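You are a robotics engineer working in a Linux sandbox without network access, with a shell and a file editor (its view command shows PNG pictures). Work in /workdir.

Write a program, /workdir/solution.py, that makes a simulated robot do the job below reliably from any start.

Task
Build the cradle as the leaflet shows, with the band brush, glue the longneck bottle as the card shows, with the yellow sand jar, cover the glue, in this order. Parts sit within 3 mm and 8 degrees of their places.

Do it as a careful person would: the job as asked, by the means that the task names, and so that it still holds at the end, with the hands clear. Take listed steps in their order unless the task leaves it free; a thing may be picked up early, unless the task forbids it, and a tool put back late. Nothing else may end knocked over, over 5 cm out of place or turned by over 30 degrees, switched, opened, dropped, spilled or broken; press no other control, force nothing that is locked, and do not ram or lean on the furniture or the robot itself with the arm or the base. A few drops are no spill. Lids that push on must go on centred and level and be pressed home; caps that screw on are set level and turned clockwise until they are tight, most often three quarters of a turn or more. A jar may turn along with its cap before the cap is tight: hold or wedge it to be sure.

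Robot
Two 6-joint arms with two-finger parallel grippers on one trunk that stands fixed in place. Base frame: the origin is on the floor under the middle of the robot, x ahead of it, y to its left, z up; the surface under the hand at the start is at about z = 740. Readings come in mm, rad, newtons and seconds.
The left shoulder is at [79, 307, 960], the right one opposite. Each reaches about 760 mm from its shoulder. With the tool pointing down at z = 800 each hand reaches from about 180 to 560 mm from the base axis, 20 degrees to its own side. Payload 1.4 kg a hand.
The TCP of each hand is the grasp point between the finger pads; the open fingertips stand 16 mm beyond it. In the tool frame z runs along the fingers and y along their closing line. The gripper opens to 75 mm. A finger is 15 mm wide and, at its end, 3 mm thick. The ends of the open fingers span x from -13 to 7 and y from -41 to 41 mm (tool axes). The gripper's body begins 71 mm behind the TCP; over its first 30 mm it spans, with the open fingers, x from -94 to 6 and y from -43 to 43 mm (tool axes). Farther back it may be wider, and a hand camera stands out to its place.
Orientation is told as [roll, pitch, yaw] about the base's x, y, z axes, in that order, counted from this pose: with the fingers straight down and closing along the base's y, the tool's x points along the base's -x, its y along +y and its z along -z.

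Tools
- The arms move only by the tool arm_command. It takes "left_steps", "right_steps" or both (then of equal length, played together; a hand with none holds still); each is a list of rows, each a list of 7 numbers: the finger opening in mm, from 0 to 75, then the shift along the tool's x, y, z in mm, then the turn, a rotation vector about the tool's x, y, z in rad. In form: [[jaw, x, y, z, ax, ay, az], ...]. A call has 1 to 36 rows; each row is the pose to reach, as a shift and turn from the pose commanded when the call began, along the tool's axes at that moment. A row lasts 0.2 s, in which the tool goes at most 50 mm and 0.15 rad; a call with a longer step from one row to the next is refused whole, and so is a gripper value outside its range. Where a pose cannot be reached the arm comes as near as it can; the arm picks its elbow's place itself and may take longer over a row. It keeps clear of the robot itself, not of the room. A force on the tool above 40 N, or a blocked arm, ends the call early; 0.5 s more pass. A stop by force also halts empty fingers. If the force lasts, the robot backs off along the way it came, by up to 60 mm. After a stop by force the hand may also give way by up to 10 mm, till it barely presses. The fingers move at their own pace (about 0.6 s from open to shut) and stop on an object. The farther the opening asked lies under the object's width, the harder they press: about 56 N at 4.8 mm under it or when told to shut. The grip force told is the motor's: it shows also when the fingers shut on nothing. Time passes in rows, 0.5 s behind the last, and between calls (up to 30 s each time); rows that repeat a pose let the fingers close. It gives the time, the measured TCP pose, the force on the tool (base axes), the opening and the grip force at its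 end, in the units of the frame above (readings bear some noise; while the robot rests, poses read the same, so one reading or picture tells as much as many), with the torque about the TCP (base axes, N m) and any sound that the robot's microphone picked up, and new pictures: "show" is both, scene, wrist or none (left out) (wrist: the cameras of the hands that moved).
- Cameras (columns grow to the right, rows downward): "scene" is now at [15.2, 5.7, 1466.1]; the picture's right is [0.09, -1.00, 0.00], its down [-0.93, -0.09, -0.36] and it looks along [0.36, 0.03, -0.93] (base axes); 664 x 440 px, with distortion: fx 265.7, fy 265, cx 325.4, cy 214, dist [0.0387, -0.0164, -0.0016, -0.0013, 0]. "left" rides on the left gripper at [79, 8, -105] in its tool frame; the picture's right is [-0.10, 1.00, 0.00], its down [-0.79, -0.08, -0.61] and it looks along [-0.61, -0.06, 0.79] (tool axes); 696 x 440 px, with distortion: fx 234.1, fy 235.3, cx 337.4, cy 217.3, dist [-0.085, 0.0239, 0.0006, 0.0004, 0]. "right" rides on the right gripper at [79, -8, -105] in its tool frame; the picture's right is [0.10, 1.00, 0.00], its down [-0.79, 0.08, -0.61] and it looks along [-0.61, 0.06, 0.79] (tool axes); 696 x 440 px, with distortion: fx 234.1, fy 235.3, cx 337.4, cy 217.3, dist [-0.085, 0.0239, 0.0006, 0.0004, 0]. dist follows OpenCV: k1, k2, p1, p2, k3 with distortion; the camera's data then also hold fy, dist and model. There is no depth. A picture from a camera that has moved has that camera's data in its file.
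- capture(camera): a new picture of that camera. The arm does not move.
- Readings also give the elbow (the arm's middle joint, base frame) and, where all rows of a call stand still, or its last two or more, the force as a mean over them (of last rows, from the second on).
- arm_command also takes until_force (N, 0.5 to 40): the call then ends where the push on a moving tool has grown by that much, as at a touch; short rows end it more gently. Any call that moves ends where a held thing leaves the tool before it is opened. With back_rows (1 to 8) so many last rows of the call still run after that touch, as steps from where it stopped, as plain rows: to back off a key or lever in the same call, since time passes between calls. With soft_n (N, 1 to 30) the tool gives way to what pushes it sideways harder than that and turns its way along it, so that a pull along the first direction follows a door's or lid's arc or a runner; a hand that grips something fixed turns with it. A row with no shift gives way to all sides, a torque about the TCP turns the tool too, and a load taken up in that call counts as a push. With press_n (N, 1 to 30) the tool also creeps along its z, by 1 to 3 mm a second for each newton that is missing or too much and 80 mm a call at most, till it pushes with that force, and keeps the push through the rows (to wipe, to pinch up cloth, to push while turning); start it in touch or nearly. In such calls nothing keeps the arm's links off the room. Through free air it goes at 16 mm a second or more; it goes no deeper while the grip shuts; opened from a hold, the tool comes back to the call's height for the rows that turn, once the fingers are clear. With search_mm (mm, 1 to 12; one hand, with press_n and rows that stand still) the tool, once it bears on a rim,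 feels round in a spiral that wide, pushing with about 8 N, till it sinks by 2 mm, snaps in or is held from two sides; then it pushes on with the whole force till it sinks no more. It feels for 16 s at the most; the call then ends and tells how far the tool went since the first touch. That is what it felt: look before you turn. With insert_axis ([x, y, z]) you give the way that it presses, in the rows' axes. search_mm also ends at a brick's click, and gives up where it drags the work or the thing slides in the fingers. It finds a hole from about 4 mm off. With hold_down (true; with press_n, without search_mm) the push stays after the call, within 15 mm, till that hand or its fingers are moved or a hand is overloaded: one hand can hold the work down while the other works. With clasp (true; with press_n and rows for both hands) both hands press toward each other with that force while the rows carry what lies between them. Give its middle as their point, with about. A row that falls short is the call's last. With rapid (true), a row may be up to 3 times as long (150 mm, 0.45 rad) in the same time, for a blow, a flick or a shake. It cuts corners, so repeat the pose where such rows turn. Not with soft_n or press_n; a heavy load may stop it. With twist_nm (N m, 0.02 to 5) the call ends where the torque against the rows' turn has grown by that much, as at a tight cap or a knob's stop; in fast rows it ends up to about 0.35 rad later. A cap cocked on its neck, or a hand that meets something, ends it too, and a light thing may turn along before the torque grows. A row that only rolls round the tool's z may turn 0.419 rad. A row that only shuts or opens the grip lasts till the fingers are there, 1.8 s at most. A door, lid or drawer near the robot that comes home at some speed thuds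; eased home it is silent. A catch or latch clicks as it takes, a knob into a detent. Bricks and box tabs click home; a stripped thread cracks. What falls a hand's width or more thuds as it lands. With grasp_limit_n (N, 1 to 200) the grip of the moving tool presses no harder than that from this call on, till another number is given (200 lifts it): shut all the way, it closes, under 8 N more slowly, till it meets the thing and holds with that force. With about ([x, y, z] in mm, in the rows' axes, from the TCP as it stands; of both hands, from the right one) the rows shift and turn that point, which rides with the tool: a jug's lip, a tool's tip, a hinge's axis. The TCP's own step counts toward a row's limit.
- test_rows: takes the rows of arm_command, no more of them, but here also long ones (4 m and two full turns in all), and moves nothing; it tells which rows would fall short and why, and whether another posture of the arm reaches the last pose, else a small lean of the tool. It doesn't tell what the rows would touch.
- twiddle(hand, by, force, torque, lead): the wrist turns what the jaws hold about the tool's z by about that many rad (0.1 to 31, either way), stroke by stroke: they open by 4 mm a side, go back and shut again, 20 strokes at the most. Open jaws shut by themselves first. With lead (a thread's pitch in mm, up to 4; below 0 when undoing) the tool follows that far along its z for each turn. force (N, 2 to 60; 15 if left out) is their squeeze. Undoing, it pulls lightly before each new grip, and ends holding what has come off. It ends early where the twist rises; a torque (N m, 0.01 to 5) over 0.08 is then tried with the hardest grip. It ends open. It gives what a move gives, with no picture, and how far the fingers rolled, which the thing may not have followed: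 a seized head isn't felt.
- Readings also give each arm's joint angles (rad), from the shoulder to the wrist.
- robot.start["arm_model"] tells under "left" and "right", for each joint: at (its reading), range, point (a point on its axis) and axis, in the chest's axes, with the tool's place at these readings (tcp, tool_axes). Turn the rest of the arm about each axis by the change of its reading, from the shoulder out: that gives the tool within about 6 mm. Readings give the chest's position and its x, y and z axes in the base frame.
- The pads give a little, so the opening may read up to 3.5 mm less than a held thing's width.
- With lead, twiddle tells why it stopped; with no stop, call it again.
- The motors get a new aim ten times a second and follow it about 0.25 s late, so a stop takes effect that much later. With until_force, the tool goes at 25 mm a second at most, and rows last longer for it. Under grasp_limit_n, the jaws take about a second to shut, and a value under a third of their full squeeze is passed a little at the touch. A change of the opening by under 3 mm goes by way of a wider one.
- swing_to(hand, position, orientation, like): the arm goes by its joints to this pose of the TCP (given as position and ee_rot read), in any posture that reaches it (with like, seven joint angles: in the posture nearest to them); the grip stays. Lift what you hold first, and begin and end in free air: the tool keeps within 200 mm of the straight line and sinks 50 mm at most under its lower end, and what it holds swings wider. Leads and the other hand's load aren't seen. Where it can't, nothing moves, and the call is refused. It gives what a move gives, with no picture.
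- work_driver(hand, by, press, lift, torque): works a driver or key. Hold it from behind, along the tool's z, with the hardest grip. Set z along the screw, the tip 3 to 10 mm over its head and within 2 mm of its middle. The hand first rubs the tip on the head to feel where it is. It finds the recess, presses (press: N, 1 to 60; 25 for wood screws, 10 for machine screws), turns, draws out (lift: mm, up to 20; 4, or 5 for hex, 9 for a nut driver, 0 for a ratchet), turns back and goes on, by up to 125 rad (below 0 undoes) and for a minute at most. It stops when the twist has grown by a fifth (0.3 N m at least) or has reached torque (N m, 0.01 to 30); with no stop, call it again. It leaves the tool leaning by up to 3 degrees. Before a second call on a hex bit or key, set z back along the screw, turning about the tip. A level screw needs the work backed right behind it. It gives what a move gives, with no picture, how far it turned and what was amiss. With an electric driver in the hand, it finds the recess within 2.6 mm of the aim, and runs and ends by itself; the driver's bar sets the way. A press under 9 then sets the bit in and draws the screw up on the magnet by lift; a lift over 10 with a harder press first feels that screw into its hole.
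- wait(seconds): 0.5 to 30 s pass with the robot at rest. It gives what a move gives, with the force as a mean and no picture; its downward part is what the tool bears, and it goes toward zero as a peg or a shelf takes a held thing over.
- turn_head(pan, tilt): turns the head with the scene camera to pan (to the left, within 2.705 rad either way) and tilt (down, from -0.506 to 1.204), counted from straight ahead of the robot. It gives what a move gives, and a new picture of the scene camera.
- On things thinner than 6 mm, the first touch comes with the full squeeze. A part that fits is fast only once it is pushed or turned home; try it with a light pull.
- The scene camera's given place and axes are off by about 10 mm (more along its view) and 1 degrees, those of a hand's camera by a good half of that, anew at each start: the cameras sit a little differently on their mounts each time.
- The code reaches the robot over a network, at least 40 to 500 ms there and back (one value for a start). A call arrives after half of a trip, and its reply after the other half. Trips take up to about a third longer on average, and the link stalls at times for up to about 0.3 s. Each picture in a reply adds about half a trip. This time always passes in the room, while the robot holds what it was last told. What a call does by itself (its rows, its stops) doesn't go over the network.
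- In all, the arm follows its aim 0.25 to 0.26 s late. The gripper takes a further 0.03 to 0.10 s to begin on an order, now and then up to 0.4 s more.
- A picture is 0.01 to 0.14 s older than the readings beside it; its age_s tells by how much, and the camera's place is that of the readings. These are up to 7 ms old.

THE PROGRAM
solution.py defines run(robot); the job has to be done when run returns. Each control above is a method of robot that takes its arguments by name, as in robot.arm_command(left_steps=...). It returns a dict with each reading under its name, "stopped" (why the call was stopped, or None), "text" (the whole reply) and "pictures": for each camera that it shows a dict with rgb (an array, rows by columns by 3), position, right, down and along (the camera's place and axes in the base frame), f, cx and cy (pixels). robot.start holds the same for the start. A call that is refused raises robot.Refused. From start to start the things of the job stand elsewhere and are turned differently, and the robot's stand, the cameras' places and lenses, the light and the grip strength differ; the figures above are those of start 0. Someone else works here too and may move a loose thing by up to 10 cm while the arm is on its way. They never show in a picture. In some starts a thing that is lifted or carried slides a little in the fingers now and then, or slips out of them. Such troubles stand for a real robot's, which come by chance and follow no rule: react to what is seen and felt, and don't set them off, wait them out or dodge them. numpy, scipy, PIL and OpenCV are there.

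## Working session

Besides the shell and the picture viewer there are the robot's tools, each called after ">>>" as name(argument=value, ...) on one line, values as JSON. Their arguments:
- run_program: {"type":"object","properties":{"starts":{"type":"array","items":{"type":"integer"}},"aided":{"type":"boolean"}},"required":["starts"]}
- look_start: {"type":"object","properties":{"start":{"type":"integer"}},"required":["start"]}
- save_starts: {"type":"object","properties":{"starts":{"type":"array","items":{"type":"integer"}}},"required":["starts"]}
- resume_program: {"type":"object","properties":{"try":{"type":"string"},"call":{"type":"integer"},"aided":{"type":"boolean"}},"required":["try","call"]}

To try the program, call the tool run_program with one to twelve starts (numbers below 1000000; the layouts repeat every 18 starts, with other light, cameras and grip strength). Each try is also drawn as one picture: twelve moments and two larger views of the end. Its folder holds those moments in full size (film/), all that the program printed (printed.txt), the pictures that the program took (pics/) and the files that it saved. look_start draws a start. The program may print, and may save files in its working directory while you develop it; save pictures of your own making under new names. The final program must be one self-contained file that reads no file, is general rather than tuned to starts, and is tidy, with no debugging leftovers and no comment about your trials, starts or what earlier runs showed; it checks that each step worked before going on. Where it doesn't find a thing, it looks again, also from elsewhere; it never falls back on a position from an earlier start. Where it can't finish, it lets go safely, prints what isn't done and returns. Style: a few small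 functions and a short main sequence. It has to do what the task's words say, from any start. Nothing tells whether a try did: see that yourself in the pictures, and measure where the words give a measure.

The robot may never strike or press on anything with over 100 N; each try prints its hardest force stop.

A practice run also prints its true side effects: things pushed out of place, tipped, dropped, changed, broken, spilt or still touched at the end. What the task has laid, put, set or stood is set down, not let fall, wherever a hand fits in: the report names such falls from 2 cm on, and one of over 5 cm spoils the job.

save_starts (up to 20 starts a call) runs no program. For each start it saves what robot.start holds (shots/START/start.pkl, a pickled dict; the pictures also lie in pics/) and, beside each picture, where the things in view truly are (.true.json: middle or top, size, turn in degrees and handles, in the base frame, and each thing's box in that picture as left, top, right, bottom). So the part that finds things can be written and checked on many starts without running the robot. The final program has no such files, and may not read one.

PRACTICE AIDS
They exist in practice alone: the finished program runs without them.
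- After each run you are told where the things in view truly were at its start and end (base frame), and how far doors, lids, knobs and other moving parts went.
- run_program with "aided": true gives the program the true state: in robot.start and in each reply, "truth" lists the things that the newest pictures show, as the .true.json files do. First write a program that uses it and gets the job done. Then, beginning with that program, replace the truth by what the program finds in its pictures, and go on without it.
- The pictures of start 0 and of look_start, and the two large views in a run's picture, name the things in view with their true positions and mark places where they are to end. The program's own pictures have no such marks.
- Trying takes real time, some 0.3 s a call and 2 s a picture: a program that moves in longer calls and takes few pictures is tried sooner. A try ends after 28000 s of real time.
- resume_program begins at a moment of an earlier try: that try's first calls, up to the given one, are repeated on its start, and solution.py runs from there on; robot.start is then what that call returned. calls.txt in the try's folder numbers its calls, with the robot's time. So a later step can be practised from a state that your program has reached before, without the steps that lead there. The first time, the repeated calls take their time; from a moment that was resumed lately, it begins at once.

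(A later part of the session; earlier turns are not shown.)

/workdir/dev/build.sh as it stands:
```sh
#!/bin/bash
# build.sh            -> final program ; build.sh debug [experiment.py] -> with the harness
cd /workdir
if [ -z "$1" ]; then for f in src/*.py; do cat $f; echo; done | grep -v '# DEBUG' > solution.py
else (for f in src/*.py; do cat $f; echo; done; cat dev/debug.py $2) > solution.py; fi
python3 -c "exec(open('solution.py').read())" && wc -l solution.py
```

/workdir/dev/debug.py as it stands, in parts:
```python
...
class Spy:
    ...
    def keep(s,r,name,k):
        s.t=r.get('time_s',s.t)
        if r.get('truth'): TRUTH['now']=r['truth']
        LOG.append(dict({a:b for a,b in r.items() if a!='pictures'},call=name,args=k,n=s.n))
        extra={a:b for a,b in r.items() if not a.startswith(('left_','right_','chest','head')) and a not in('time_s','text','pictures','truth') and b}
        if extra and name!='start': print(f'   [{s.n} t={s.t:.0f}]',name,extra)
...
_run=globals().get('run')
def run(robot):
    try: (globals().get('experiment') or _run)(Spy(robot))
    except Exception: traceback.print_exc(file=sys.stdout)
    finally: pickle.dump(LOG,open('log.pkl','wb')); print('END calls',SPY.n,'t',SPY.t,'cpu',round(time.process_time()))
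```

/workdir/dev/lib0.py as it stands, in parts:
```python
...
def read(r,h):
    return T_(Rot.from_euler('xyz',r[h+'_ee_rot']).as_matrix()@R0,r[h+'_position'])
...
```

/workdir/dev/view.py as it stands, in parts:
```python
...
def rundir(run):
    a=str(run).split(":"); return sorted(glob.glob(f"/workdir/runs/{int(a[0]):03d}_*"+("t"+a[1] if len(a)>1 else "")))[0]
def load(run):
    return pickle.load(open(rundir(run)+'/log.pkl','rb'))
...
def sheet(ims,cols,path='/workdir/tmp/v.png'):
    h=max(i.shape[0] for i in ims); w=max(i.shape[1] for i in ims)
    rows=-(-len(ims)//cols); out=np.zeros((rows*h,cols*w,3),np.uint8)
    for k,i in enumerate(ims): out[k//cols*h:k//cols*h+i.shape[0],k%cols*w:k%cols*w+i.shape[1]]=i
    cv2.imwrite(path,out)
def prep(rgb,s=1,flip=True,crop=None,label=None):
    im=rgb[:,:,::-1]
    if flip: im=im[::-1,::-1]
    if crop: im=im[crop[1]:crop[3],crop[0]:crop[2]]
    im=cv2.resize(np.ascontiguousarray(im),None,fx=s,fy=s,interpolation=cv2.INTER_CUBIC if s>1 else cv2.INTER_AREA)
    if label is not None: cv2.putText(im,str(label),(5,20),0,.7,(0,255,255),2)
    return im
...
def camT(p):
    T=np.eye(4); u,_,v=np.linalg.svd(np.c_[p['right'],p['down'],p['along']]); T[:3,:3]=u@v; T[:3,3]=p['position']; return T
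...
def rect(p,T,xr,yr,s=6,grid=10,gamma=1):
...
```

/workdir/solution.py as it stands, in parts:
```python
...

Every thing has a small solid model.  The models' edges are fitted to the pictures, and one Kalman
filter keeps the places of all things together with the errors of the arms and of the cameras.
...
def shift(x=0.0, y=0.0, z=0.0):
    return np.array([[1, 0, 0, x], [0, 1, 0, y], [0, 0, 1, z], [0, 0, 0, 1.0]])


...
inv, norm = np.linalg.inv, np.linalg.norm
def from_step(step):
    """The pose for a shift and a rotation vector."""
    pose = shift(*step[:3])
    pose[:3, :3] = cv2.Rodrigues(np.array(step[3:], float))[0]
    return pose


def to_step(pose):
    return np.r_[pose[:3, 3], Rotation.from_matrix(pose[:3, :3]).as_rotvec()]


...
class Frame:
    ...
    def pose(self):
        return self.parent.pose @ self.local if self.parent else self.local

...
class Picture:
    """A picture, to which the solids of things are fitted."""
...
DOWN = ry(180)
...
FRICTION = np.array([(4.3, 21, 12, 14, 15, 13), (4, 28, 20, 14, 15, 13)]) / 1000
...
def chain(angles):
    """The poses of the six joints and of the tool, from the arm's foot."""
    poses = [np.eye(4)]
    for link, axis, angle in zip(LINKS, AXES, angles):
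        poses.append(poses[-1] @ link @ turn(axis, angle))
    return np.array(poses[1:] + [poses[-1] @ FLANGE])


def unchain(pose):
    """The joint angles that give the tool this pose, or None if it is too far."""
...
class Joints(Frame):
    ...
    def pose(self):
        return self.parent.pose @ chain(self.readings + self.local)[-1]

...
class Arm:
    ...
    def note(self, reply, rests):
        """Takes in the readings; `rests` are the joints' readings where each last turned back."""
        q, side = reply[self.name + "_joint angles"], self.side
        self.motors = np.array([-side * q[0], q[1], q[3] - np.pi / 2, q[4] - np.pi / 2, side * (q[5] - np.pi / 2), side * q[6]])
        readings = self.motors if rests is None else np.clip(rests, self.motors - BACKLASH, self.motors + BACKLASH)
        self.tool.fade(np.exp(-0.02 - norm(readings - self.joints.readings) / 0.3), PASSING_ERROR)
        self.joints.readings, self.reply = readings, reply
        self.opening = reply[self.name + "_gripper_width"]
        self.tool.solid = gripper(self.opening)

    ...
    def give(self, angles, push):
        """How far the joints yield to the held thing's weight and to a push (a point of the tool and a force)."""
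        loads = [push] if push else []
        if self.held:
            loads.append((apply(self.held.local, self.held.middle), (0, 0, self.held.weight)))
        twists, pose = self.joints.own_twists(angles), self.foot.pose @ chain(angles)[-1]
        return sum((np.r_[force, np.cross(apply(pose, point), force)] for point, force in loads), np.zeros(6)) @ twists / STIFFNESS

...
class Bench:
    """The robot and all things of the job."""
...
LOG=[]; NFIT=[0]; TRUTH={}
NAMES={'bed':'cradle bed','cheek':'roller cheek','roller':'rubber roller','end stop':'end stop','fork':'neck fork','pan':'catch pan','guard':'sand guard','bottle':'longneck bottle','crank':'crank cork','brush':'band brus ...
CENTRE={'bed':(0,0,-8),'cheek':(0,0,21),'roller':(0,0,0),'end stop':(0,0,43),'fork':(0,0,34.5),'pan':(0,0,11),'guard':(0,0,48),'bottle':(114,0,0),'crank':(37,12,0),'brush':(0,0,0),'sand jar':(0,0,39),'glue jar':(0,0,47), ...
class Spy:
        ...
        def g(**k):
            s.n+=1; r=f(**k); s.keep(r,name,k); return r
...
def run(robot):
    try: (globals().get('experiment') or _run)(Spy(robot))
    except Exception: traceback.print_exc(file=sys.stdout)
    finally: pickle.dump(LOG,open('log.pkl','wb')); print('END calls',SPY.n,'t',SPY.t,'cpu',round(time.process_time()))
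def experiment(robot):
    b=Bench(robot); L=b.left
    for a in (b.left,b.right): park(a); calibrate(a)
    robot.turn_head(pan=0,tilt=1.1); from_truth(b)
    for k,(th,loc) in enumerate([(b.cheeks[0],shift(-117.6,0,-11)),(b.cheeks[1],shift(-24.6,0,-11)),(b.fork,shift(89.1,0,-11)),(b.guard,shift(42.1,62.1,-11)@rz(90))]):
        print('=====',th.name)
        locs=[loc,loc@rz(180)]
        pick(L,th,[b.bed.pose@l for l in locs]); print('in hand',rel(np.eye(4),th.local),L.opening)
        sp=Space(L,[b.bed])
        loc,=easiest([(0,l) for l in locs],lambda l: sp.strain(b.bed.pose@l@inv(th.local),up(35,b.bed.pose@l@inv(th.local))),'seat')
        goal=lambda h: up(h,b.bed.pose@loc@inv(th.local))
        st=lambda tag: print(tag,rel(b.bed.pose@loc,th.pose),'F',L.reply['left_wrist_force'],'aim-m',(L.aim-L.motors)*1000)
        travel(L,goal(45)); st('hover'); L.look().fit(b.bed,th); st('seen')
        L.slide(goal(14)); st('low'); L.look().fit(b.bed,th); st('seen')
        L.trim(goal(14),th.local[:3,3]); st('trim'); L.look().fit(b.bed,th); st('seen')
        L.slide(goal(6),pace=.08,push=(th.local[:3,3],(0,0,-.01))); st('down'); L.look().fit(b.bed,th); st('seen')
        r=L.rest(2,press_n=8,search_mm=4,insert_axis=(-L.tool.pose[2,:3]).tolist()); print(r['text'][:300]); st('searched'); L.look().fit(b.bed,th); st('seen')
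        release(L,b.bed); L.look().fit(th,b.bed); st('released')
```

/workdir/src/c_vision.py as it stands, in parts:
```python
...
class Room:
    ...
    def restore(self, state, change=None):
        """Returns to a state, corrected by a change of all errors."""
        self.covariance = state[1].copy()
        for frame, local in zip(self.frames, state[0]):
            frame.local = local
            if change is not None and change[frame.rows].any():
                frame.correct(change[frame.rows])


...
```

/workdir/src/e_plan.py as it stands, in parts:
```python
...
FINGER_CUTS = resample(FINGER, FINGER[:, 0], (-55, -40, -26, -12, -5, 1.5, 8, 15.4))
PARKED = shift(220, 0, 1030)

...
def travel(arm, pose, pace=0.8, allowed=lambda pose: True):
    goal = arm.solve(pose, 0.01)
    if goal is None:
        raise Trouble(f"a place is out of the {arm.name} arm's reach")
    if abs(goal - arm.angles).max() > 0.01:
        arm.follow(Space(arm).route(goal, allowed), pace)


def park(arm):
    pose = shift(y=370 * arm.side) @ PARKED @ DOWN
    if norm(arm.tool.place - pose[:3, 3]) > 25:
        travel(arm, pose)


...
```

```bash
cd /workdir && cat > dev/fake.py <<'E'
"""kinematic stand-in: python3 dev/fake.py layouts..."""
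import sys,json,pickle,os
src=open('/workdir/solution.py').read(); os.makedirs('/workdir/tmp/fake',exist_ok=True); os.chdir('/workdir/tmp/fake')
exec(src)
class Fake:
    Refused=RuntimeError
    def __init__(s,n):
        s.start=pickle.load(open(f'/workdir/shots/{n}/start.pkl','rb')); s.pics=s.start['pictures']; s.t=0
        T=json.load(open(f'/workdir/tmp/true{n}.json'))
        if n==15: T.append(dict(name='bottle and brush tray',centre=[569,-419,761],yaw=-91))
        s.truth=s.start['truth']=T; s.cmd={}; s.m={}; s.w={}
        for h,side in(('left',1),('right',-1)):
            q=s.start[h+'_joint angles']; s.cmd[h]=np.array([-side*q[0],q[1],q[3]-np.pi/2,q[4]-np.pi/2,side*(q[5]-np.pi/2),side*q[6]]); s.m[h]=s.cmd[h].copy(); s.w[h]=75
    def reply(s):
        r=dict(stopped=None,text='',pictures=s.pics,time_s=s.t,truth=s.truth)
        for h,side in(('left',1),('right',-1)):
            a=s.m[h]; r[h+'_joint angles']=[-side*a[0],a[1],0,a[2]+np.pi/2,a[3]+np.pi/2,side*a[4]+np.pi/2,side*a[5]]; r[h+'_gripper_width']=s.w[h]; r[h+'_wrist_force']=[0,0,0]
        return r
    def arm_command(s,**k):
        for h in('left','right'):
            rows=k.get(h+'_steps')
            if not rows: continue
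            arm=getattr(BENCH,h); assert len(rows)<=36; O=P=chain(s.cmd[h])[-1]
            for row in rows:
                Q=O@from_step(row[1:]); d=to_step(inv(P)@Q); assert norm(d[:3])<=50 and norm(d[3:])<=.15,d; P=Q
                s.cmd[h]=unchain(Q); c=s.cmd[h]-arm.give(s.cmd[h],None); s.m[h]=np.clip(s.m[h],c-FRICTION[0],c+FRICTION[1])
            assert 0<=row[0]<=75
            near=[t for t in BENCH.room.frames if getattr(t,'grips',None) and t.local is not None and min(norm((t.pose@g[1])[:3,3]-arm.tool.place) for g in t.grips)<5]
            s.w[h]=max(row[0],arm.held.width if arm.held else near[0].width if near else 0); n=len(rows)
        s.t+=.2*n+.75
        return s.reply()
    def swing_to(s,hand,position,orientation):
        P=shift(*position); P[:3,:3]=Rotation.from_euler('xyz',orientation).as_matrix(); s.cmd[hand]=unchain(shift(-60,-300 if hand=='left' else 300,-900)@P@DOWN); s.t+=1; return s.reply()
    def turn_head(s,**k): return s.reply()
    capture=wait=turn_head
_bi=Bench.__init__
def bi(self,robot): globals()['BENCH']=self; _bi(self,robot)
Bench.__init__=bi
def pinit(self,camera,data):
    self.camera,self.room,self.rgb=camera,camera.room,data['rgb']; self.focus=np.array([data['f']]*2); self.centre=np.array([data['cx'],data['cy']]); self.lens=np.array(data['dist']); self.size=np.array(self.rgb.shape[1::-1])
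Picture.__init__=pinit; Picture.fit=lambda *a,**k:1.0
FAKE=True
if os.path.exists('/workdir/dev/fake_more.py'): exec(open('/workdir/dev/fake_more.py').read())
for n in sys.argv[1:]:
    print('######## layout',n); LOG.clear(); run(Fake(int(n)))
E
time python3 dev/fake.py 5 | grep -v -E '^(seen|low|trim|down)' | tail -40
```

```text
######## layout 5
Traceback (most recent call last):
  File "<string>", line 924, in run
  File "<string>", line 929, in experiment
  File "<string>", line 743, in park
  File "<string>", line 735, in travel
Trouble: a place is out of the left arm's reach
END calls 0 t 0.0 cpu 1
real	0m0.633s
user	0m0.714s
sys	0m0.066s
```

```bash
cd /workdir && python3 - <<'E'
import sys; sys.path.insert(0,'/workdir/dev')
from view import *
ims=[]
for n in (8,15,3,0):
    p=pickle.load(open(f'shots/{n}/start.pkl','rb'))['pictures']['scene']; T=np.eye(4); T[2,3]=740; T[:2,:2]=[[0,1],[-1,0]]
    ims.append(rect(p,np.linalg.inv(camT(p))@T,(-800,800),(50,950),.5,100))
sheet(ims,2)
E
```

```text
(no output)
```

View /workdir/tmp/v.png

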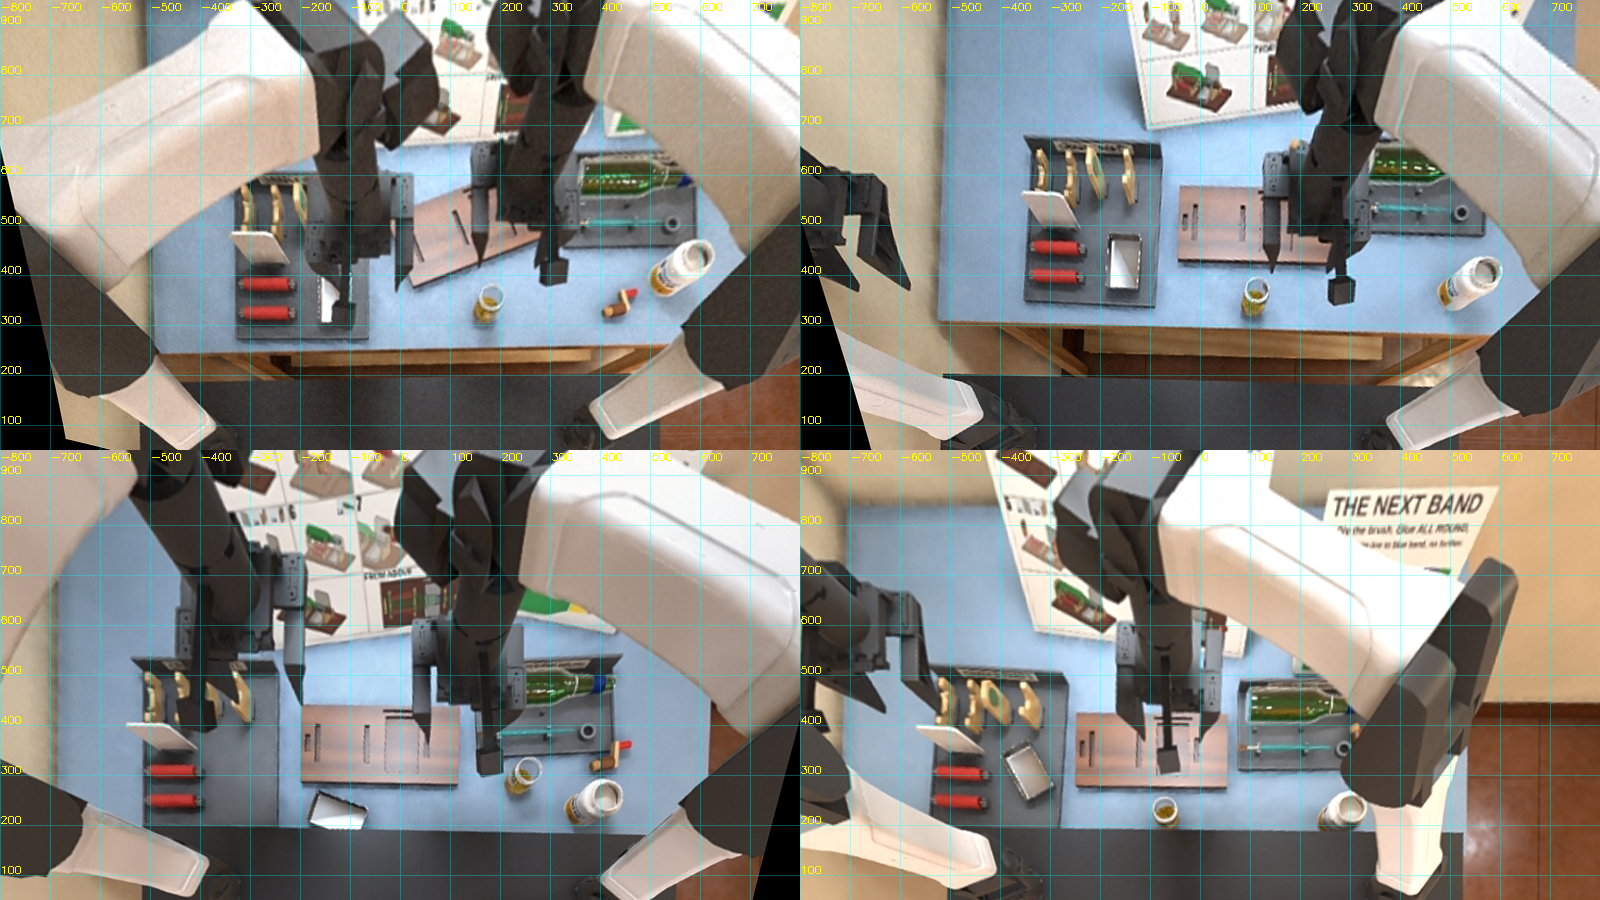

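```bash
cd /workdir && python3 - <<'E'
s=open('src/e_plan.py').read()
s=s.replace('PARKED = shift(220, 0, 1030)','PARKED = {"left": shift(230, 390, 975) @ DOWN, "right": shift(230, -470, 975) @ DOWN}')
s=s.replace('''    pose = shift(y=370 * arm.side) @ PARKED @ DOWN
    if norm(arm.tool.place - pose[:3, 3]) > 25:
        travel(arm, pose)''','''    if norm(arm.tool.place - PARKED[arm.name][:3, 3]) > 25:
        travel(arm, PARKED[arm.name])''')
open('src/e_plan.py','w').write(s)
E
dev/build.sh debug dev/e2.py; time python3 dev/fake.py 5 | grep -v -E '^(seen|low|down)' | tail -40
```

```text
943 solution.py
  easiest grip the cheek 4.65
  easiest grip the cheek 4.65
in hand [   5.2    -0.03   29.46  121.91 -122.06  -10.59] 9
  easiest seat 2.62
hover [-0.53 -0.41 43.24 -0.14  0.17  0.  ] F [0, 0, 0] aim-m [  4.32  19.78 -20.64 -14.12 -15.28  13.03]
trim [-0.05 -0.02 13.   -0.11 -0.05 -0.02] F [0, 0, 0] aim-m [ -3.98  -2.49  -1.91 -14.13 -15.28  -1.3 ]

searched [-0.07 -0.03  5.86 -0.01  0.02 -0.06] F [0, 0, 0] aim-m [0. 0. 0. 0. 0. 0.]
released [-0.07 -0.03  5.86 -0.01  0.02 -0.06] F [0, 0, 0] aim-m [ -4. -28. -20.  14.  15.  13.]
===== cheek
  easiest grip the cheek 4.44
  easiest grip the cheek 4.44
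in hand [   5.29    0.01   30.76  122.   -122.07  -10.66] 9
  easiest seat 2.43
hover [ 0.15  0.18 45.54  0.06 -0.05 -0.  ] F [0, 0, 0] aim-m [ -3.99  19.96  11.42 -13.95  14.88  12.99]
trim [-0.18  0.33 14.34  0.03 -0.03  0.  ] F [0, 0, 0] aim-m [  4.31  19.97  11.45 -13.93  -1.47  -1.3 ]

searched [ 0.42  0.55  6.97  0.12 -0.09 -0.06] F [0, 0, 0] aim-m [0. 0. 0. 0. 0. 0.]
released [ 0.42  0.55  6.97  0.12 -0.09 -0.06] F [0, 0, 0] aim-m [ -4. -28. -20.  14.  15.  13.]
===== fork
  easiest grip the fork 2.29
  easiest grip the fork 2.29
in hand [   7.43   -0.05   41.35  122.05 -122.04  -10.71] 9
  easiest seat 2.43
hover [-0.3  -0.69 43.61 -0.22  0.09  0.  ] F [0, 0, 0] aim-m [ -3.99 -28.91  11.4  -14.2   14.94  13.  ]
trim [-0.01  0.05 15.48  0.05 -0.08 -0.01] F [0, 0, 0] aim-m [  4.31  -2.19  -1.83  14.05 -15.19  -1.3 ]

searched [ 0.15  0.93  7.06  0.17 -0.1  -0.01] F [0, 0, 0] aim-m [0. 0. 0. 0. 0. 0.]
released [ 0.15  0.93  7.06  0.17 -0.1  -0.01] F [0, 0, 0] aim-m [ -4. -28. -20.  14.  15.  13.]
===== guard
  easiest grip the guard 2.17
  easiest grip the guard 2.17
in hand [  14.45    0.26   81.12  122.04 -121.96  -10.64] 5
  easiest seat 2.43
hover [-0.83  0.51 46.02  0.1   0.18 -0.  ] F [0, 0, 0] aim-m [ -3.99  20.18  11.41 -13.96 -14.84 -12.99]
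trim [-0.33  0.11 14.42  0.03  0.08 -0.06] F [0, 0, 0] aim-m [ -3.99  20.19  11.46 -13.93   1.53   1.3 ]

searched [-1.04  0.54  7.03  0.11  0.19 -0.06] F [0, 0, 0] aim-m [0. 0. 0. 0. 0. 0.]
released [-1.04  0.54  7.03  0.11  0.19 -0.06] F [0, 0, 0] aim-m [  4.3 -28.  -20.   14.  -15.  -13. ]
END calls 100 t 142.25000000000006 cpu 5
real	0m4.223s
user	0m5.157s
sys	0m0.060s
```

>>> run_program(starts=[5,23,41,59], aided=true)

```text
start 5: the program ran to its end; ended at 16 s after 9 calls; force stops 0; side effects: none; picture: runs/008_start5/film.png
truly, at the start (base frame, mm): cradle bed middle [387.0, 42.0, 748.0], turned 87.0 degrees; roller cheek middle [489.0, 447.0, 767.0], turned -87.0 degrees; roller cheek middle [492.0, 392.0, 767.0], turned -87.0 degrees; rubber roller middle [311.0, 406.0, 762.0], turned -48.0 degrees; rubber roller middle [366.0, 408.0, 762.0], turned -48.0 degrees; end stop middle [494.0, 337.0, 789.0], turned -87.0 degrees; neck fork middle [497.0, 277.0, 780.0], turned -87.0 degrees; catch pan middle [350.0, 278.0, 757.0], turned -87.0 degrees; sand guard middle [414.0, 411.0, 794.0], turned -87.0 degrees; longneck bottle middle [543.0, -253.0, 779.0], turned 106.0 degrees; crank cork middle [355.0, -425.0, 751.0], turned 106.0 degrees; band brush middle [470.0, -213.0, 765.0], turned 90.0 degrees; yellow sand jar middle [387.0, -176.0, 779.0], turned 75.0 degrees; glue jar middle [315.0, -280.0, 787.0], turned 110.0 degrees; cradle parts tray middle [418.0, 349.0, 761.0], turned -87.0 degrees; bottle and brush tray middle [515.0, -255.0, 761.0], turned -90.0 degrees
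truly, at the end (base frame, mm): cradle bed middle [387.0, 42.0, 748.0], turned 87.0 degrees; roller cheek middle [489.0, 447.0, 767.0], turned -87.0 degrees; roller cheek middle [492.0, 392.0, 767.0], turned -87.0 degrees; rubber roller middle [311.0, 406.0, 762.0], turned -48.0 degrees; rubber roller middle [366.0, 408.0, 762.0], turned -48.0 degrees; end stop middle [494.0, 337.0, 789.0], turned -87.0 degrees; neck fork middle [497.0, 277.0, 780.0], turned -87.0 degrees; catch pan middle [350.0, 278.0, 757.0], turned -87.0 degrees; sand guard middle [414.0, 411.0, 794.0], turned -87.0 degrees; longneck bottle middle [543.0, -253.0, 779.0], turned 106.0 degrees; crank cork middle [355.0, -425.0, 751.0], turned 106.0 degrees; band brush middle [470.0, -213.0, 765.0], turned 90.0 degrees; yellow sand jar middle [387.0, -176.0, 779.0], turned 75.0 degrees; cradle parts tray middle [418.0, 349.0, 761.0], turned -87.0 degrees; glue jar middle [315.0, -280.0, 787.0], turned 110.0 degrees; bottle and brush tray middle [515.0, -255.0, 761.0], turned -90.0 degrees
   [1 t=2] arm_command {"left joints allow a turn about the tool's z of": [1.745, -2.618]}
   [2 t=3] arm_command {"left joints allow a turn about the tool's z of": [1.745, -2.618]}
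  fit1 [2 t=3] gripper 1 0.89  moved [-0.3  0.8 11.8 -0.3  0.1  0.2] truth 
   [3 t=7] arm_command {"right joints allow a turn about the tool's z of": [2.967, -1.396]}
   [4 t=8] arm_command {"right joints allow a turn about the tool's z of": [2.967, -1.396]}
  fit2 [4 t=8] gripper 1 0.89  moved [ 1.1 -3.5  2.5  0.5 -0.4  0.1] truth 
===== cheek
  easiest grip the cheek 4.65
   [6 t=12] arm_command {"left joints allow a turn about the tool's z of": [1.745, -2.269]}
   [7 t=13] arm_command {"left joints allow a turn about the tool's z of": [1.745, -2.269]}
  fit3 [7 t=13] cheek+parts tray 8 0.81  moved [ 3.7 -7.   3.7 -1.7 -1.2  0.9] truth [-1.1 -0.8  0. ]
  easiest grip the cheek 4.75
   [8 t=15] arm_command {"left joints allow a turn about the tool's z of": [1.745, -2.269]}
   [9 t=16] arm_command {"left joints allow a turn about the tool's z of": [1.745, -2.269]}
Traceback (most recent call last):
  File "solution.py", line 923, in run
    try: (globals().get('experiment') or _run)(Spy(robot))
         ~~~~~~~~~~~~~~~~~~~~~~~~~~~~~~~~~~~~~^^^^^^^^^^^^
  File "solution.py", line 933, in experiment
    pick(L,th,[b.bed.pose@l for l in locs]); print('in hand',rel(np.eye(4),th.local),L.opening)
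    ~~~~^^^^^^^^^^^^^^^^^^^^^^^^^^^^^^^^^^^
  File "solution.py", line 833, in pick
    if not arm.look().fit(thing):
           ~~~~~~~~~~~~~~^^^^^^^
  File "solution.py", line 891, in fit
    r=_fit(self,*things,**k); NFIT[0]+=1
  File "solution.py", line 422, in fit
    self.room.restore(before, change)
    ~~~~~~~~~~~~~~~~~^^^^^^^^^^^^^^^^
  File "solution.py", line 226, in restore
    frame.correct(change[frame.rows])
    ~~~~~~~~~~~~~^^^^^^^^^^^^^^^^^^^^
  File "solution.py", line 245, in correct
    self.local = self.local @ from_step(change)
                 ~~~~~~~~~~~^~~~~~~~~~~~~~~~~~~
ValueError: matmul: Input operand 0 does not have enough dimensions (has 0, gufunc core with signature (n?,k),(k,m?)->(n?,m?) requires 1)
END calls 9 t 15.5 cpu 2

start 23: the program ran to its end; ended at 17 s after 9 calls; force stops 0; side effects: none; picture: runs/008_start23/film.png
truly, at the start (base frame, mm): cradle bed middle [387.0, 42.0, 748.0], turned 87.0 degrees; roller cheek middle [489.0, 447.0, 767.0], turned -87.0 degrees; roller cheek middle [491.0, 392.0, 767.0], turned -87.0 degrees; rubber roller middle [311.0, 406.0, 762.0], turned -48.0 degrees; rubber roller middle [365.0, 409.0, 762.0], turned -48.0 degrees; end stop middle [494.0, 337.0, 789.0], turned -87.0 degrees; neck fork middle [497.0, 277.0, 780.0], turned -87.0 degrees; catch pan middle [349.0, 278.0, 757.0], turned -87.0 degrees; sand guard middle [413.0, 411.0, 794.0], turned -87.0 degrees; longneck bottle middle [543.0, -253.0, 779.0], turned 106.0 degrees; crank cork middle [355.0, -425.0, 751.0], turned 106.0 degrees; band brush middle [470.0, -212.0, 765.0], turned 90.0 degrees; yellow sand jar middle [387.0, -175.0, 779.0], turned 75.0 degrees; glue jar middle [315.0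, -280.0, 787.0], turned 110.0 degrees; cradle parts tray middle [418.0, 349.0, 761.0], turned -87.0 degrees; bottle and brush tray middle [515.0, -255.0, 761.0], turned -90.0 degrees
truly, at the end (base frame, mm): cradle bed middle [387.0, 42.0, 748.0], turned 87.0 degrees; roller cheek middle [489.0, 447.0, 767.0], turned -87.0 degrees; roller cheek middle [491.0, 392.0, 767.0], turned -87.0 degrees; rubber roller middle [311.0, 406.0, 762.0], turned -48.0 degrees; rubber roller middle [365.0, 409.0, 762.0], turned -48.0 degrees; end stop middle [494.0, 337.0, 789.0], turned -87.0 degrees; neck fork middle [497.0, 277.0, 780.0], turned -87.0 degrees; catch pan middle [349.0, 278.0, 757.0], turned -87.0 degrees; sand guard middle [413.0, 411.0, 794.0], turned -87.0 degrees; longneck bottle middle [543.0, -253.0, 779.0], turned 106.0 degrees; crank cork middle [355.0, -425.0, 751.0], turned 106.0 degrees; band brush middle [470.0, -212.0, 765.0], turned 90.0 degrees; yellow sand jar middle [387.0, -175.0, 779.0], turned 75.0 degrees; cradle parts tray middle [418.0, 349.0, 761.0], turned -87.0 degrees; glue jar middle [315.0, -280.0, 787.0], turned 110.0 degrees; bottle and brush tray middle [515.0, -255.0, 761.0], turned -90.0 degrees
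   [1 t=2] arm_command {"left joints allow a turn about the tool's z of": [1.745, -2.618]}
   [2 t=3] arm_command {"left joints allow a turn about the tool's z of": [1.745, -2.618]}
  fit1 [2 t=3] gripper 1 0.87  moved [-6.3  5.4 -0.3  0.2  0.4  0.2] truth 
   [3 t=6] arm_command {"right joints allow a turn about the tool's z of": [2.967, -1.396]}
   [4 t=8] arm_command {"right joints allow a turn about the tool's z of": [2.967, -1.396]}
  fit2 [4 t=8] gripper 1 0.86  moved [-3.8 -3.8  8.3  0.1  0.3  0.4] truth 
===== cheek
  easiest grip the cheek 4.65
   [6 t=12] arm_command {"left joints allow a turn about the tool's z of": [1.745, -2.269]}
   [7 t=13] arm_command {"left joints allow a turn about the tool's z of": [1.745, -2.269]}
  fit3 [7 t=13] cheek+parts tray 8 0.82  moved [ 3.4 -7.5  3.5 -1.9 -1.5  0.4] truth [-1.4 -1.2  0. ]
  easiest grip the cheek 4.77
   [8 t=15] arm_command {"left joints allow a turn about the tool's z of": [1.745, -2.269]}
   [9 t=16] arm_command {"left joints allow a turn about the tool's z of": [1.745, -2.269]}
Traceback (most recent call last):
  File "solution.py", line 923, in run
    try: (globals().get('experiment') or _run)(Spy(robot))
         ~~~~~~~~~~~~~~~~~~~~~~~~~~~~~~~~~~~~~^^^^^^^^^^^^
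  File "solution.py", line 933, in experiment
    pick(L,th,[b.bed.pose@l for l in locs]); print('in hand',rel(np.eye(4),th.local),L.opening)
    ~~~~^^^^^^^^^^^^^^^^^^^^^^^^^^^^^^^^^^^
  File "solution.py", line 833, in pick
    if not arm.look().fit(thing):
           ~~~~~~~~~~~~~~^^^^^^^
  File "solution.py", line 891, in fit
    r=_fit(self,*things,**k); NFIT[0]+=1
  File "solution.py", line 422, in fit
    self.room.restore(before, change)
    ~~~~~~~~~~~~~~~~~^^^^^^^^^^^^^^^^
  File "solution.py", line 226, in restore
    frame.correct(change[frame.rows])
    ~~~~~~~~~~~~~^^^^^^^^^^^^^^^^^^^^
  File "solution.py", line 245, in correct
    self.local = self.local @ from_step(change)
                 ~~~~~~~~~~~^~~~~~~~~~~~~~~~~~~
ValueError: matmul: Input operand 0 does not have enough dimensions (has 0, gufunc core with signature (n?,k),(k,m?)->(n?,m?) requires 1)
END calls 9 t 16.3 cpu 2

start 41: the program ran to its end; ended at 13 s after 9 calls; force stops 0; side effects: none; picture: runs/008_start41/film.png
truly, at the start (base frame, mm): cradle bed middle [387.0, 42.0, 748.0], turned 87.0 degrees; roller cheek middle [489.0, 447.0, 767.0], turned -87.0 degrees; roller cheek middle [492.0, 392.0, 767.0], turned -87.0 degrees; rubber roller middle [311.0, 406.0, 762.0], turned -48.0 degrees; rubber roller middle [366.0, 408.0, 762.0], turned -48.0 degrees; end stop middle [494.0, 337.0, 789.0], turned -87.0 degrees; neck fork middle [497.0, 277.0, 780.0], turned -87.0 degrees; catch pan middle [350.0, 278.0, 757.0], turned -87.0 degrees; sand guard middle [414.0, 411.0, 794.0], turned -87.0 degrees; longneck bottle middle [543.0, -253.0, 779.0], turned 106.0 degrees; crank cork middle [355.0, -425.0, 751.0], turned 106.0 degrees; band brush middle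 [470.0, -213.0, 765.0], turned 90.0 degrees; yellow sand jar middle [387.0, -176.0, 779.0], turned 75.0 degrees; glue jar middle [315.0, -280.0, 787.0], turned 110.0 degrees; cradle parts tray middle [418.0, 349.0, 761.0], turned -87.0 degrees; bottle and brush tray middle [515.0, -255.0, 761.0], turned -90.0 degrees
truly, at the end (base frame, mm): cradle bed middle [387.0, 42.0, 748.0], turned 87.0 degrees; roller cheek middle [489.0, 447.0, 767.0], turned -87.0 degrees; roller cheek middle [492.0, 392.0, 767.0], turned -87.0 degrees; rubber roller middle [311.0, 406.0, 762.0], turned -48.0 degrees; rubber roller middle [366.0, 408.0, 762.0], turned -48.0 degrees; end stop middle [494.0, 337.0, 789.0], turned -87.0 degrees; neck fork middle [497.0, 277.0, 780.0], turned -87.0 degrees; catch pan middle [350.0, 278.0, 757.0], turned -87.0 degrees; sand guard middle [414.0, 411.0, 794.0], turned -87.0 degrees; longneck bottle middle [543.0, -253.0, 779.0], turned 106.0 degrees; crank cork middle [355.0, -425.0, 751.0], turned 106.0 degrees; band brush middle [470.0, -213.0, 765.0], turned 90.0 degrees; yellow sand jar middle [387.0, -176.0, 779.0], turned 75.0 degrees; cradle parts tray middle [418.0, 349.0, 761.0], turned -87.0 degrees; glue jar middle [315.0, -280.0, 787.0], turned 110.0 degrees; bottle and brush tray middle [515.0, -255.0, 761.0], turned -90.0 degrees
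   [1 t=2] arm_command {"left joints allow a turn about the tool's z of": [1.745, -2.618]}
   [2 t=3] arm_command {"left joints allow a turn about the tool's z of": [1.745, -2.618]}
  fit1 [2 t=3] gripper 1 0.88  moved [ 5.5 -0.2 -3.6  0.   0.1  0. ] truth 
   [3 t=5] arm_command {"right joints allow a turn about the tool's z of": [2.967, -1.396]}
   [4 t=6] arm_command {"right joints allow a turn about the tool's z of": [2.967, -1.396]}
  fit2 [4 t=6] gripper 1 0.86  moved [ 0.4  7.3  0.6  0.4  0.3 -0.6] truth 
===== cheek
  easiest grip the cheek 4.65
   [6 t=10] arm_command {"left joints allow a turn about the tool's z of": [1.745, -2.269]}
   [7 t=10] arm_command {"left joints allow a turn about the tool's z of": [1.745, -2.269]}
  fit3 [7 t=10] cheek+parts tray 8 0.85  moved [ 4.4 -6.8  4.2 -1.7 -1.4  1. ] truth [-1.2 -0.6 -0. ]
  easiest grip the cheek 4.75
   [8 t=12] arm_command {"left joints allow a turn about the tool's z of": [1.745, -2.269]}
   [9 t=13] arm_command {"left joints allow a turn about the tool's z of": [1.745, -2.269]}
Traceback (most recent call last):
  File "solution.py", line 923, in run
    try: (globals().get('experiment') or _run)(Spy(robot))
         ~~~~~~~~~~~~~~~~~~~~~~~~~~~~~~~~~~~~~^^^^^^^^^^^^
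  File "solution.py", line 933, in experiment
    pick(L,th,[b.bed.pose@l for l in locs]); print('in hand',rel(np.eye(4),th.local),L.opening)
    ~~~~^^^^^^^^^^^^^^^^^^^^^^^^^^^^^^^^^^^
  File "solution.py", line 833, in pick
    if not arm.look().fit(thing):
           ~~~~~~~~~~~~~~^^^^^^^
  File "solution.py", line 891, in fit
    r=_fit(self,*things,**k); NFIT[0]+=1
  File "solution.py", line 422, in fit
    self.room.restore(before, change)
    ~~~~~~~~~~~~~~~~~^^^^^^^^^^^^^^^^
  File "solution.py", line 226, in restore
    frame.correct(change[frame.rows])
    ~~~~~~~~~~~~~^^^^^^^^^^^^^^^^^^^^
  File "solution.py", line 245, in correct
    self.local = self.local @ from_step(change)
                 ~~~~~~~~~~~^~~~~~~~~~~~~~~~~~~
ValueError: matmul: Input operand 0 does not have enough dimensions (has 0, gufunc core with signature (n?,k),(k,m?)->(n?,m?) requires 1)
END calls 9 t 13.0 cpu 1

start 59: the program ran to its end; ended at 17 s after 9 calls; force stops 0; side effects: none; picture: runs/008_start59/film.png
truly, at the start (base frame, mm): cradle bed middle [387.0, 42.0, 748.0], turned 87.0 degrees; roller cheek middle [489.0, 447.0, 767.0], turned -87.0 degrees; roller cheek middle [491.0, 392.0, 767.0], turned -87.0 degrees; rubber roller middle [311.0, 406.0, 762.0], turned -48.0 degrees; rubber roller middle [365.0, 409.0, 762.0], turned -48.0 degrees; end stop middle [494.0, 337.0, 789.0], turned -87.0 degrees; neck fork middle [497.0, 277.0, 780.0], turned -87.0 degrees; catch pan middle [349.0, 278.0, 757.0], turned -87.0 degrees; sand guard middle [413.0, 411.0, 794.0], turned -87.0 degrees; longneck bottle middle [543.0, -253.0, 779.0], turned 106.0 degrees; crank cork middle [355.0, -425.0, 751.0], turned 106.0 degrees; band brush middle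 [470.0, -212.0, 765.0], turned 90.0 degrees; yellow sand jar middle [387.0, -175.0, 779.0], turned 75.0 degrees; glue jar middle [315.0, -280.0, 787.0], turned 110.0 degrees; cradle parts tray middle [418.0, 349.0, 761.0], turned -87.0 degrees; bottle and brush tray middle [515.0, -255.0, 761.0], turned -90.0 degrees
truly, at the end (base frame, mm): cradle bed middle [387.0, 42.0, 748.0], turned 87.0 degrees; roller cheek middle [489.0, 447.0, 767.0], turned -87.0 degrees; roller cheek middle [491.0, 392.0, 767.0], turned -87.0 degrees; rubber roller middle [311.0, 406.0, 762.0], turned -48.0 degrees; rubber roller middle [365.0, 409.0, 762.0], turned -48.0 degrees; end stop middle [494.0, 337.0, 789.0], turned -87.0 degrees; neck fork middle [497.0, 277.0, 780.0], turned -87.0 degrees; catch pan middle [349.0, 278.0, 757.0], turned -87.0 degrees; sand guard middle [413.0, 411.0, 794.0], turned -87.0 degrees; longneck bottle middle [543.0, -253.0, 779.0], turned 106.0 degrees; crank cork middle [355.0, -425.0, 751.0], turned 106.0 degrees; band brush middle [470.0, -212.0, 765.0], turned 90.0 degrees; yellow sand jar middle [387.0, -175.0, 779.0], turned 75.0 degrees; cradle parts tray middle [418.0, 349.0, 761.0], turned -87.0 degrees; glue jar middle [315.0, -280.0, 787.0], turned 110.0 degrees; bottle and brush tray middle [515.0, -255.0, 761.0], turned -90.0 degrees
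   [1 t=2] arm_command {"left joints allow a turn about the tool's z of": [1.745, -2.618]}
   [2 t=3] arm_command {"left joints allow a turn about the tool's z of": [1.745, -2.618]}
  fit1 [2 t=3] gripper 1 0.86  moved [-1.4  3.7 -4.5  0.5 -0.2 -0. ] truth 
   [3 t=8] arm_command {"right joints allow a turn about the tool's z of": [2.967, -1.396]}
   [4 t=8] arm_command {"right joints allow a turn about the tool's z of": [2.967, -1.396]}
  fit2 [4 t=8] gripper 1 0.86  moved [ 1.2 -4.4 -4.2  0.3 -0.   0.4] truth 
===== cheek
  easiest grip the cheek 4.65
   [6 t=13] arm_command {"left joints allow a turn about the tool's z of": [1.745, -2.269]}
   [7 t=14] arm_command {"left joints allow a turn about the tool's z of": [1.745, -2.269]}
  fit3 [7 t=14] cheek+parts tray 8 0.87  moved [ 3.6 -6.8  3.9 -1.7 -1.5  0.7] truth [-1.2 -1.2 -0. ]
  easiest grip the cheek 4.75
   [8 t=16] arm_command {"left joints allow a turn about the tool's z of": [1.745, -2.269]}
   [9 t=17] arm_command {"left joints allow a turn about the tool's z of": [1.745, -2.269]}
Traceback (most recent call last):
  File "solution.py", line 923, in run
    try: (globals().get('experiment') or _run)(Spy(robot))
         ~~~~~~~~~~~~~~~~~~~~~~~~~~~~~~~~~~~~~^^^^^^^^^^^^
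  File "solution.py", line 933, in experiment
    pick(L,th,[b.bed.pose@l for l in locs]); print('in hand',rel(np.eye(4),th.local),L.opening)
    ~~~~^^^^^^^^^^^^^^^^^^^^^^^^^^^^^^^^^^^
  File "solution.py", line 833, in pick
    if not arm.look().fit(thing):
           ~~~~~~~~~~~~~~^^^^^^^
  File "solution.py", line 891, in fit
    r=_fit(self,*things,**k); NFIT[0]+=1
  File "solution.py", line 422, in fit
    self.room.restore(before, change)
    ~~~~~~~~~~~~~~~~~^^^^^^^^^^^^^^^^
  File "solution.py", line 226, in restore
    frame.correct(change[frame.rows])
    ~~~~~~~~~~~~~^^^^^^^^^^^^^^^^^^^^
  File "solution.py", line 245, in correct
    self.local = self.local @ from_step(change)
                 ~~~~~~~~~~~^~~~~~~~~~~~~~~~~~~
ValueError: matmul: Input operand 0 does not have enough dimensions (has 0, gufunc core with signature (n?,k),(k,m?)->(n?,m?) requires 1)
END calls 9 t 17.2 cpu 2
```

```bash
cd /workdir && sed -i 's/if change is not None and change\[frame.rows\].any():/if change is not None and local is not None:/' src/c_vision.py && python3 - <<'E'
s=open('dev/debug.py').read()
s=s.replace("('left_','right_','chest','head')","('left_','right_','chest','head','left joints','right joints')")
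s=s.replace('''def run(robot):
    try:''','''def run(robot):
    so=sys.stdout
    if not globals().get('FAKE'): sys.stdout=open('out.txt','w',buffering=1)
    try:''').replace("round(time.process_time()))","round(time.process_time())); sys.stdout=so")
open('dev/debug.py','w').write(s)
E
cat > dev/fits.py <<'E'
"fits.py run:start 'indices' scale cols [crop in unscaled px]"
import sys; sys.path.insert(0,'/workdir/dev')
from view import *
d=rundir(sys.argv[1]); s=float(sys.argv[3])/2; c=[2*v for v in eval(sys.argv[5])] if len(sys.argv)>5 else None
sheet([prep(cv2.imread(f'{d}/fit{i:03d}.jpg')[:,:,::-1],s,False,c,i) for i in eval(sys.argv[2])],int(sys.argv[4]))
E
dev/build.sh debug dev/e2.py
```

```text
945 solution.py
```

>>> run_program(starts=[5,23], aided=true)

```text
start 5: the program ran to its end; ended at 229 s after 116 calls; force stops 0; side effects: none; picture: runs/009_start5/film.png
truly, at the start (base frame, mm): cradle bed middle [387.0, 42.0, 748.0], turned 87.0 degrees; roller cheek middle [489.0, 447.0, 767.0], turned -87.0 degrees; roller cheek middle [492.0, 392.0, 767.0], turned -87.0 degrees; rubber roller middle [311.0, 406.0, 762.0], turned -48.0 degrees; rubber roller middle [366.0, 408.0, 762.0], turned -48.0 degrees; end stop middle [494.0, 337.0, 789.0], turned -87.0 degrees; neck fork middle [497.0, 277.0, 780.0], turned -87.0 degrees; catch pan middle [350.0, 278.0, 757.0], turned -87.0 degrees; sand guard middle [414.0, 411.0, 794.0], turned -87.0 degrees; longneck bottle middle [543.0, -253.0, 779.0], turned 106.0 degrees; crank cork middle [355.0, -425.0, 751.0], turned 106.0 degrees; band brush middle [470.0, -213.0, 765.0], turned 90.0 degrees; yellow sand jar middle [387.0, -176.0, 779.0], turned 75.0 degrees; glue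 jar middle [315.0, -280.0, 787.0], turned 110.0 degrees; cradle parts tray middle [418.0, 349.0, 761.0], turned -87.0 degrees; bottle and brush tray middle [515.0, -255.0, 761.0], turned -90.0 degrees
truly, at the end (base frame, mm): cradle bed middle [387.0, 42.0, 748.0], turned 87.0 degrees; roller cheek middle [384.0, -75.0, 773.0], turned -93.0 degrees; roller cheek middle [386.0, 17.0, 767.0], turned -93.0 degrees; rubber roller middle [311.0, 406.0, 762.0], turned 2.0 degrees; rubber roller middle [366.0, 408.0, 762.0], turned 2.0 degrees; end stop middle [494.0, 337.0, 789.0], turned -87.0 degrees; neck fork middle [392.0, 131.0, 780.0], turned -93.0 degrees; catch pan middle [349.0, 278.0, 757.0], turned -87.0 degrees; sand guard middle [321.0, 89.0, 800.0], turned 87.0 degrees; longneck bottle middle [543.0, -253.0, 779.0], turned 106.0 degrees; crank cork middle [355.0, -425.0, 751.0], turned 106.0 degrees; band brush middle [470.0, -213.0, 765.0], turned 90.0 degrees; yellow sand jar middle [387.0, -176.0, 779.0], turned 75.0 degrees; glue jar middle [315.0, -280.0, 787.0], turned 110.0 degrees; cradle parts tray middle [418.0, 349.0, 761.0], turned -87.0 degrees; bottle and brush tray middle [515.0, -255.0, 761.0], turned -90.0 degrees

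start 23: the program ran to its end; ended at 219 s after 115 calls; force stops 0; side effects: none; picture: runs/009_start23/film.png
truly, at the start (base frame, mm): cradle bed middle [387.0, 42.0, 748.0], turned 87.0 degrees; roller cheek middle [489.0, 447.0, 767.0], turned -87.0 degrees; roller cheek middle [491.0, 392.0, 767.0], turned -87.0 degrees; rubber roller middle [311.0, 406.0, 762.0], turned -48.0 degrees; rubber roller middle [365.0, 409.0, 762.0], turned -48.0 degrees; end stop middle [494.0, 337.0, 789.0], turned -87.0 degrees; neck fork middle [497.0, 277.0, 780.0], turned -87.0 degrees; catch pan middle [349.0, 278.0, 757.0], turned -87.0 degrees; sand guard middle [413.0, 411.0, 794.0], turned -87.0 degrees; longneck bottle middle [543.0, -253.0, 779.0], turned 106.0 degrees; crank cork middle [355.0, -425.0, 751.0], turned 106.0 degrees; band brush middle [470.0, -212.0, 765.0], turned 90.0 degrees; yellow sand jar middle [387.0, -175.0, 779.0], turned 75.0 degrees; glue jar middle [315.0, -280.0, 787.0], turned 110.0 degrees; cradle parts tray middle [418.0, 349.0, 761.0], turned -87.0 degrees; bottle and brush tray middle [515.0, -255.0, 761.0], turned -90.0 degrees
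truly, at the end (base frame, mm): cradle bed middle [387.0, 42.0, 748.0], turned 87.0 degrees; roller cheek middle [381.0, -75.0, 767.0], turned -93.0 degrees; roller cheek middle [386.0, 18.0, 767.0], turned -93.0 degrees; rubber roller middle [310.0, 406.0, 762.0], turned -177.0 degrees; rubber roller middle [365.0, 409.0, 762.0], turned -177.0 degrees; end stop middle [494.0, 338.0, 789.0], turned -87.0 degrees; neck fork middle [392.0, 131.0, 780.0], turned -92.0 degrees; catch pan middle [350.0, 278.0, 757.0], turned -87.0 degrees; sand guard middle [327.0, 87.0, 794.0], turned 87.0 degrees; longneck bottle middle [543.0, -253.0, 779.0], turned 106.0 degrees; crank cork middle [355.0, -425.0, 751.0], turned 106.0 degrees; band brush middle [470.0, -212.0, 765.0], turned 90.0 degrees; yellow sand jar middle [387.0, -175.0, 779.0], turned 75.0 degrees; glue jar middle [315.0, -280.0, 787.0], turned 110.0 degrees; cradle parts tray middle [418.0, 350.0, 761.0], turned -87.0 degrees; bottle and brush tray middle [515.0, -255.0, 761.0], turned -90.0 degrees
```

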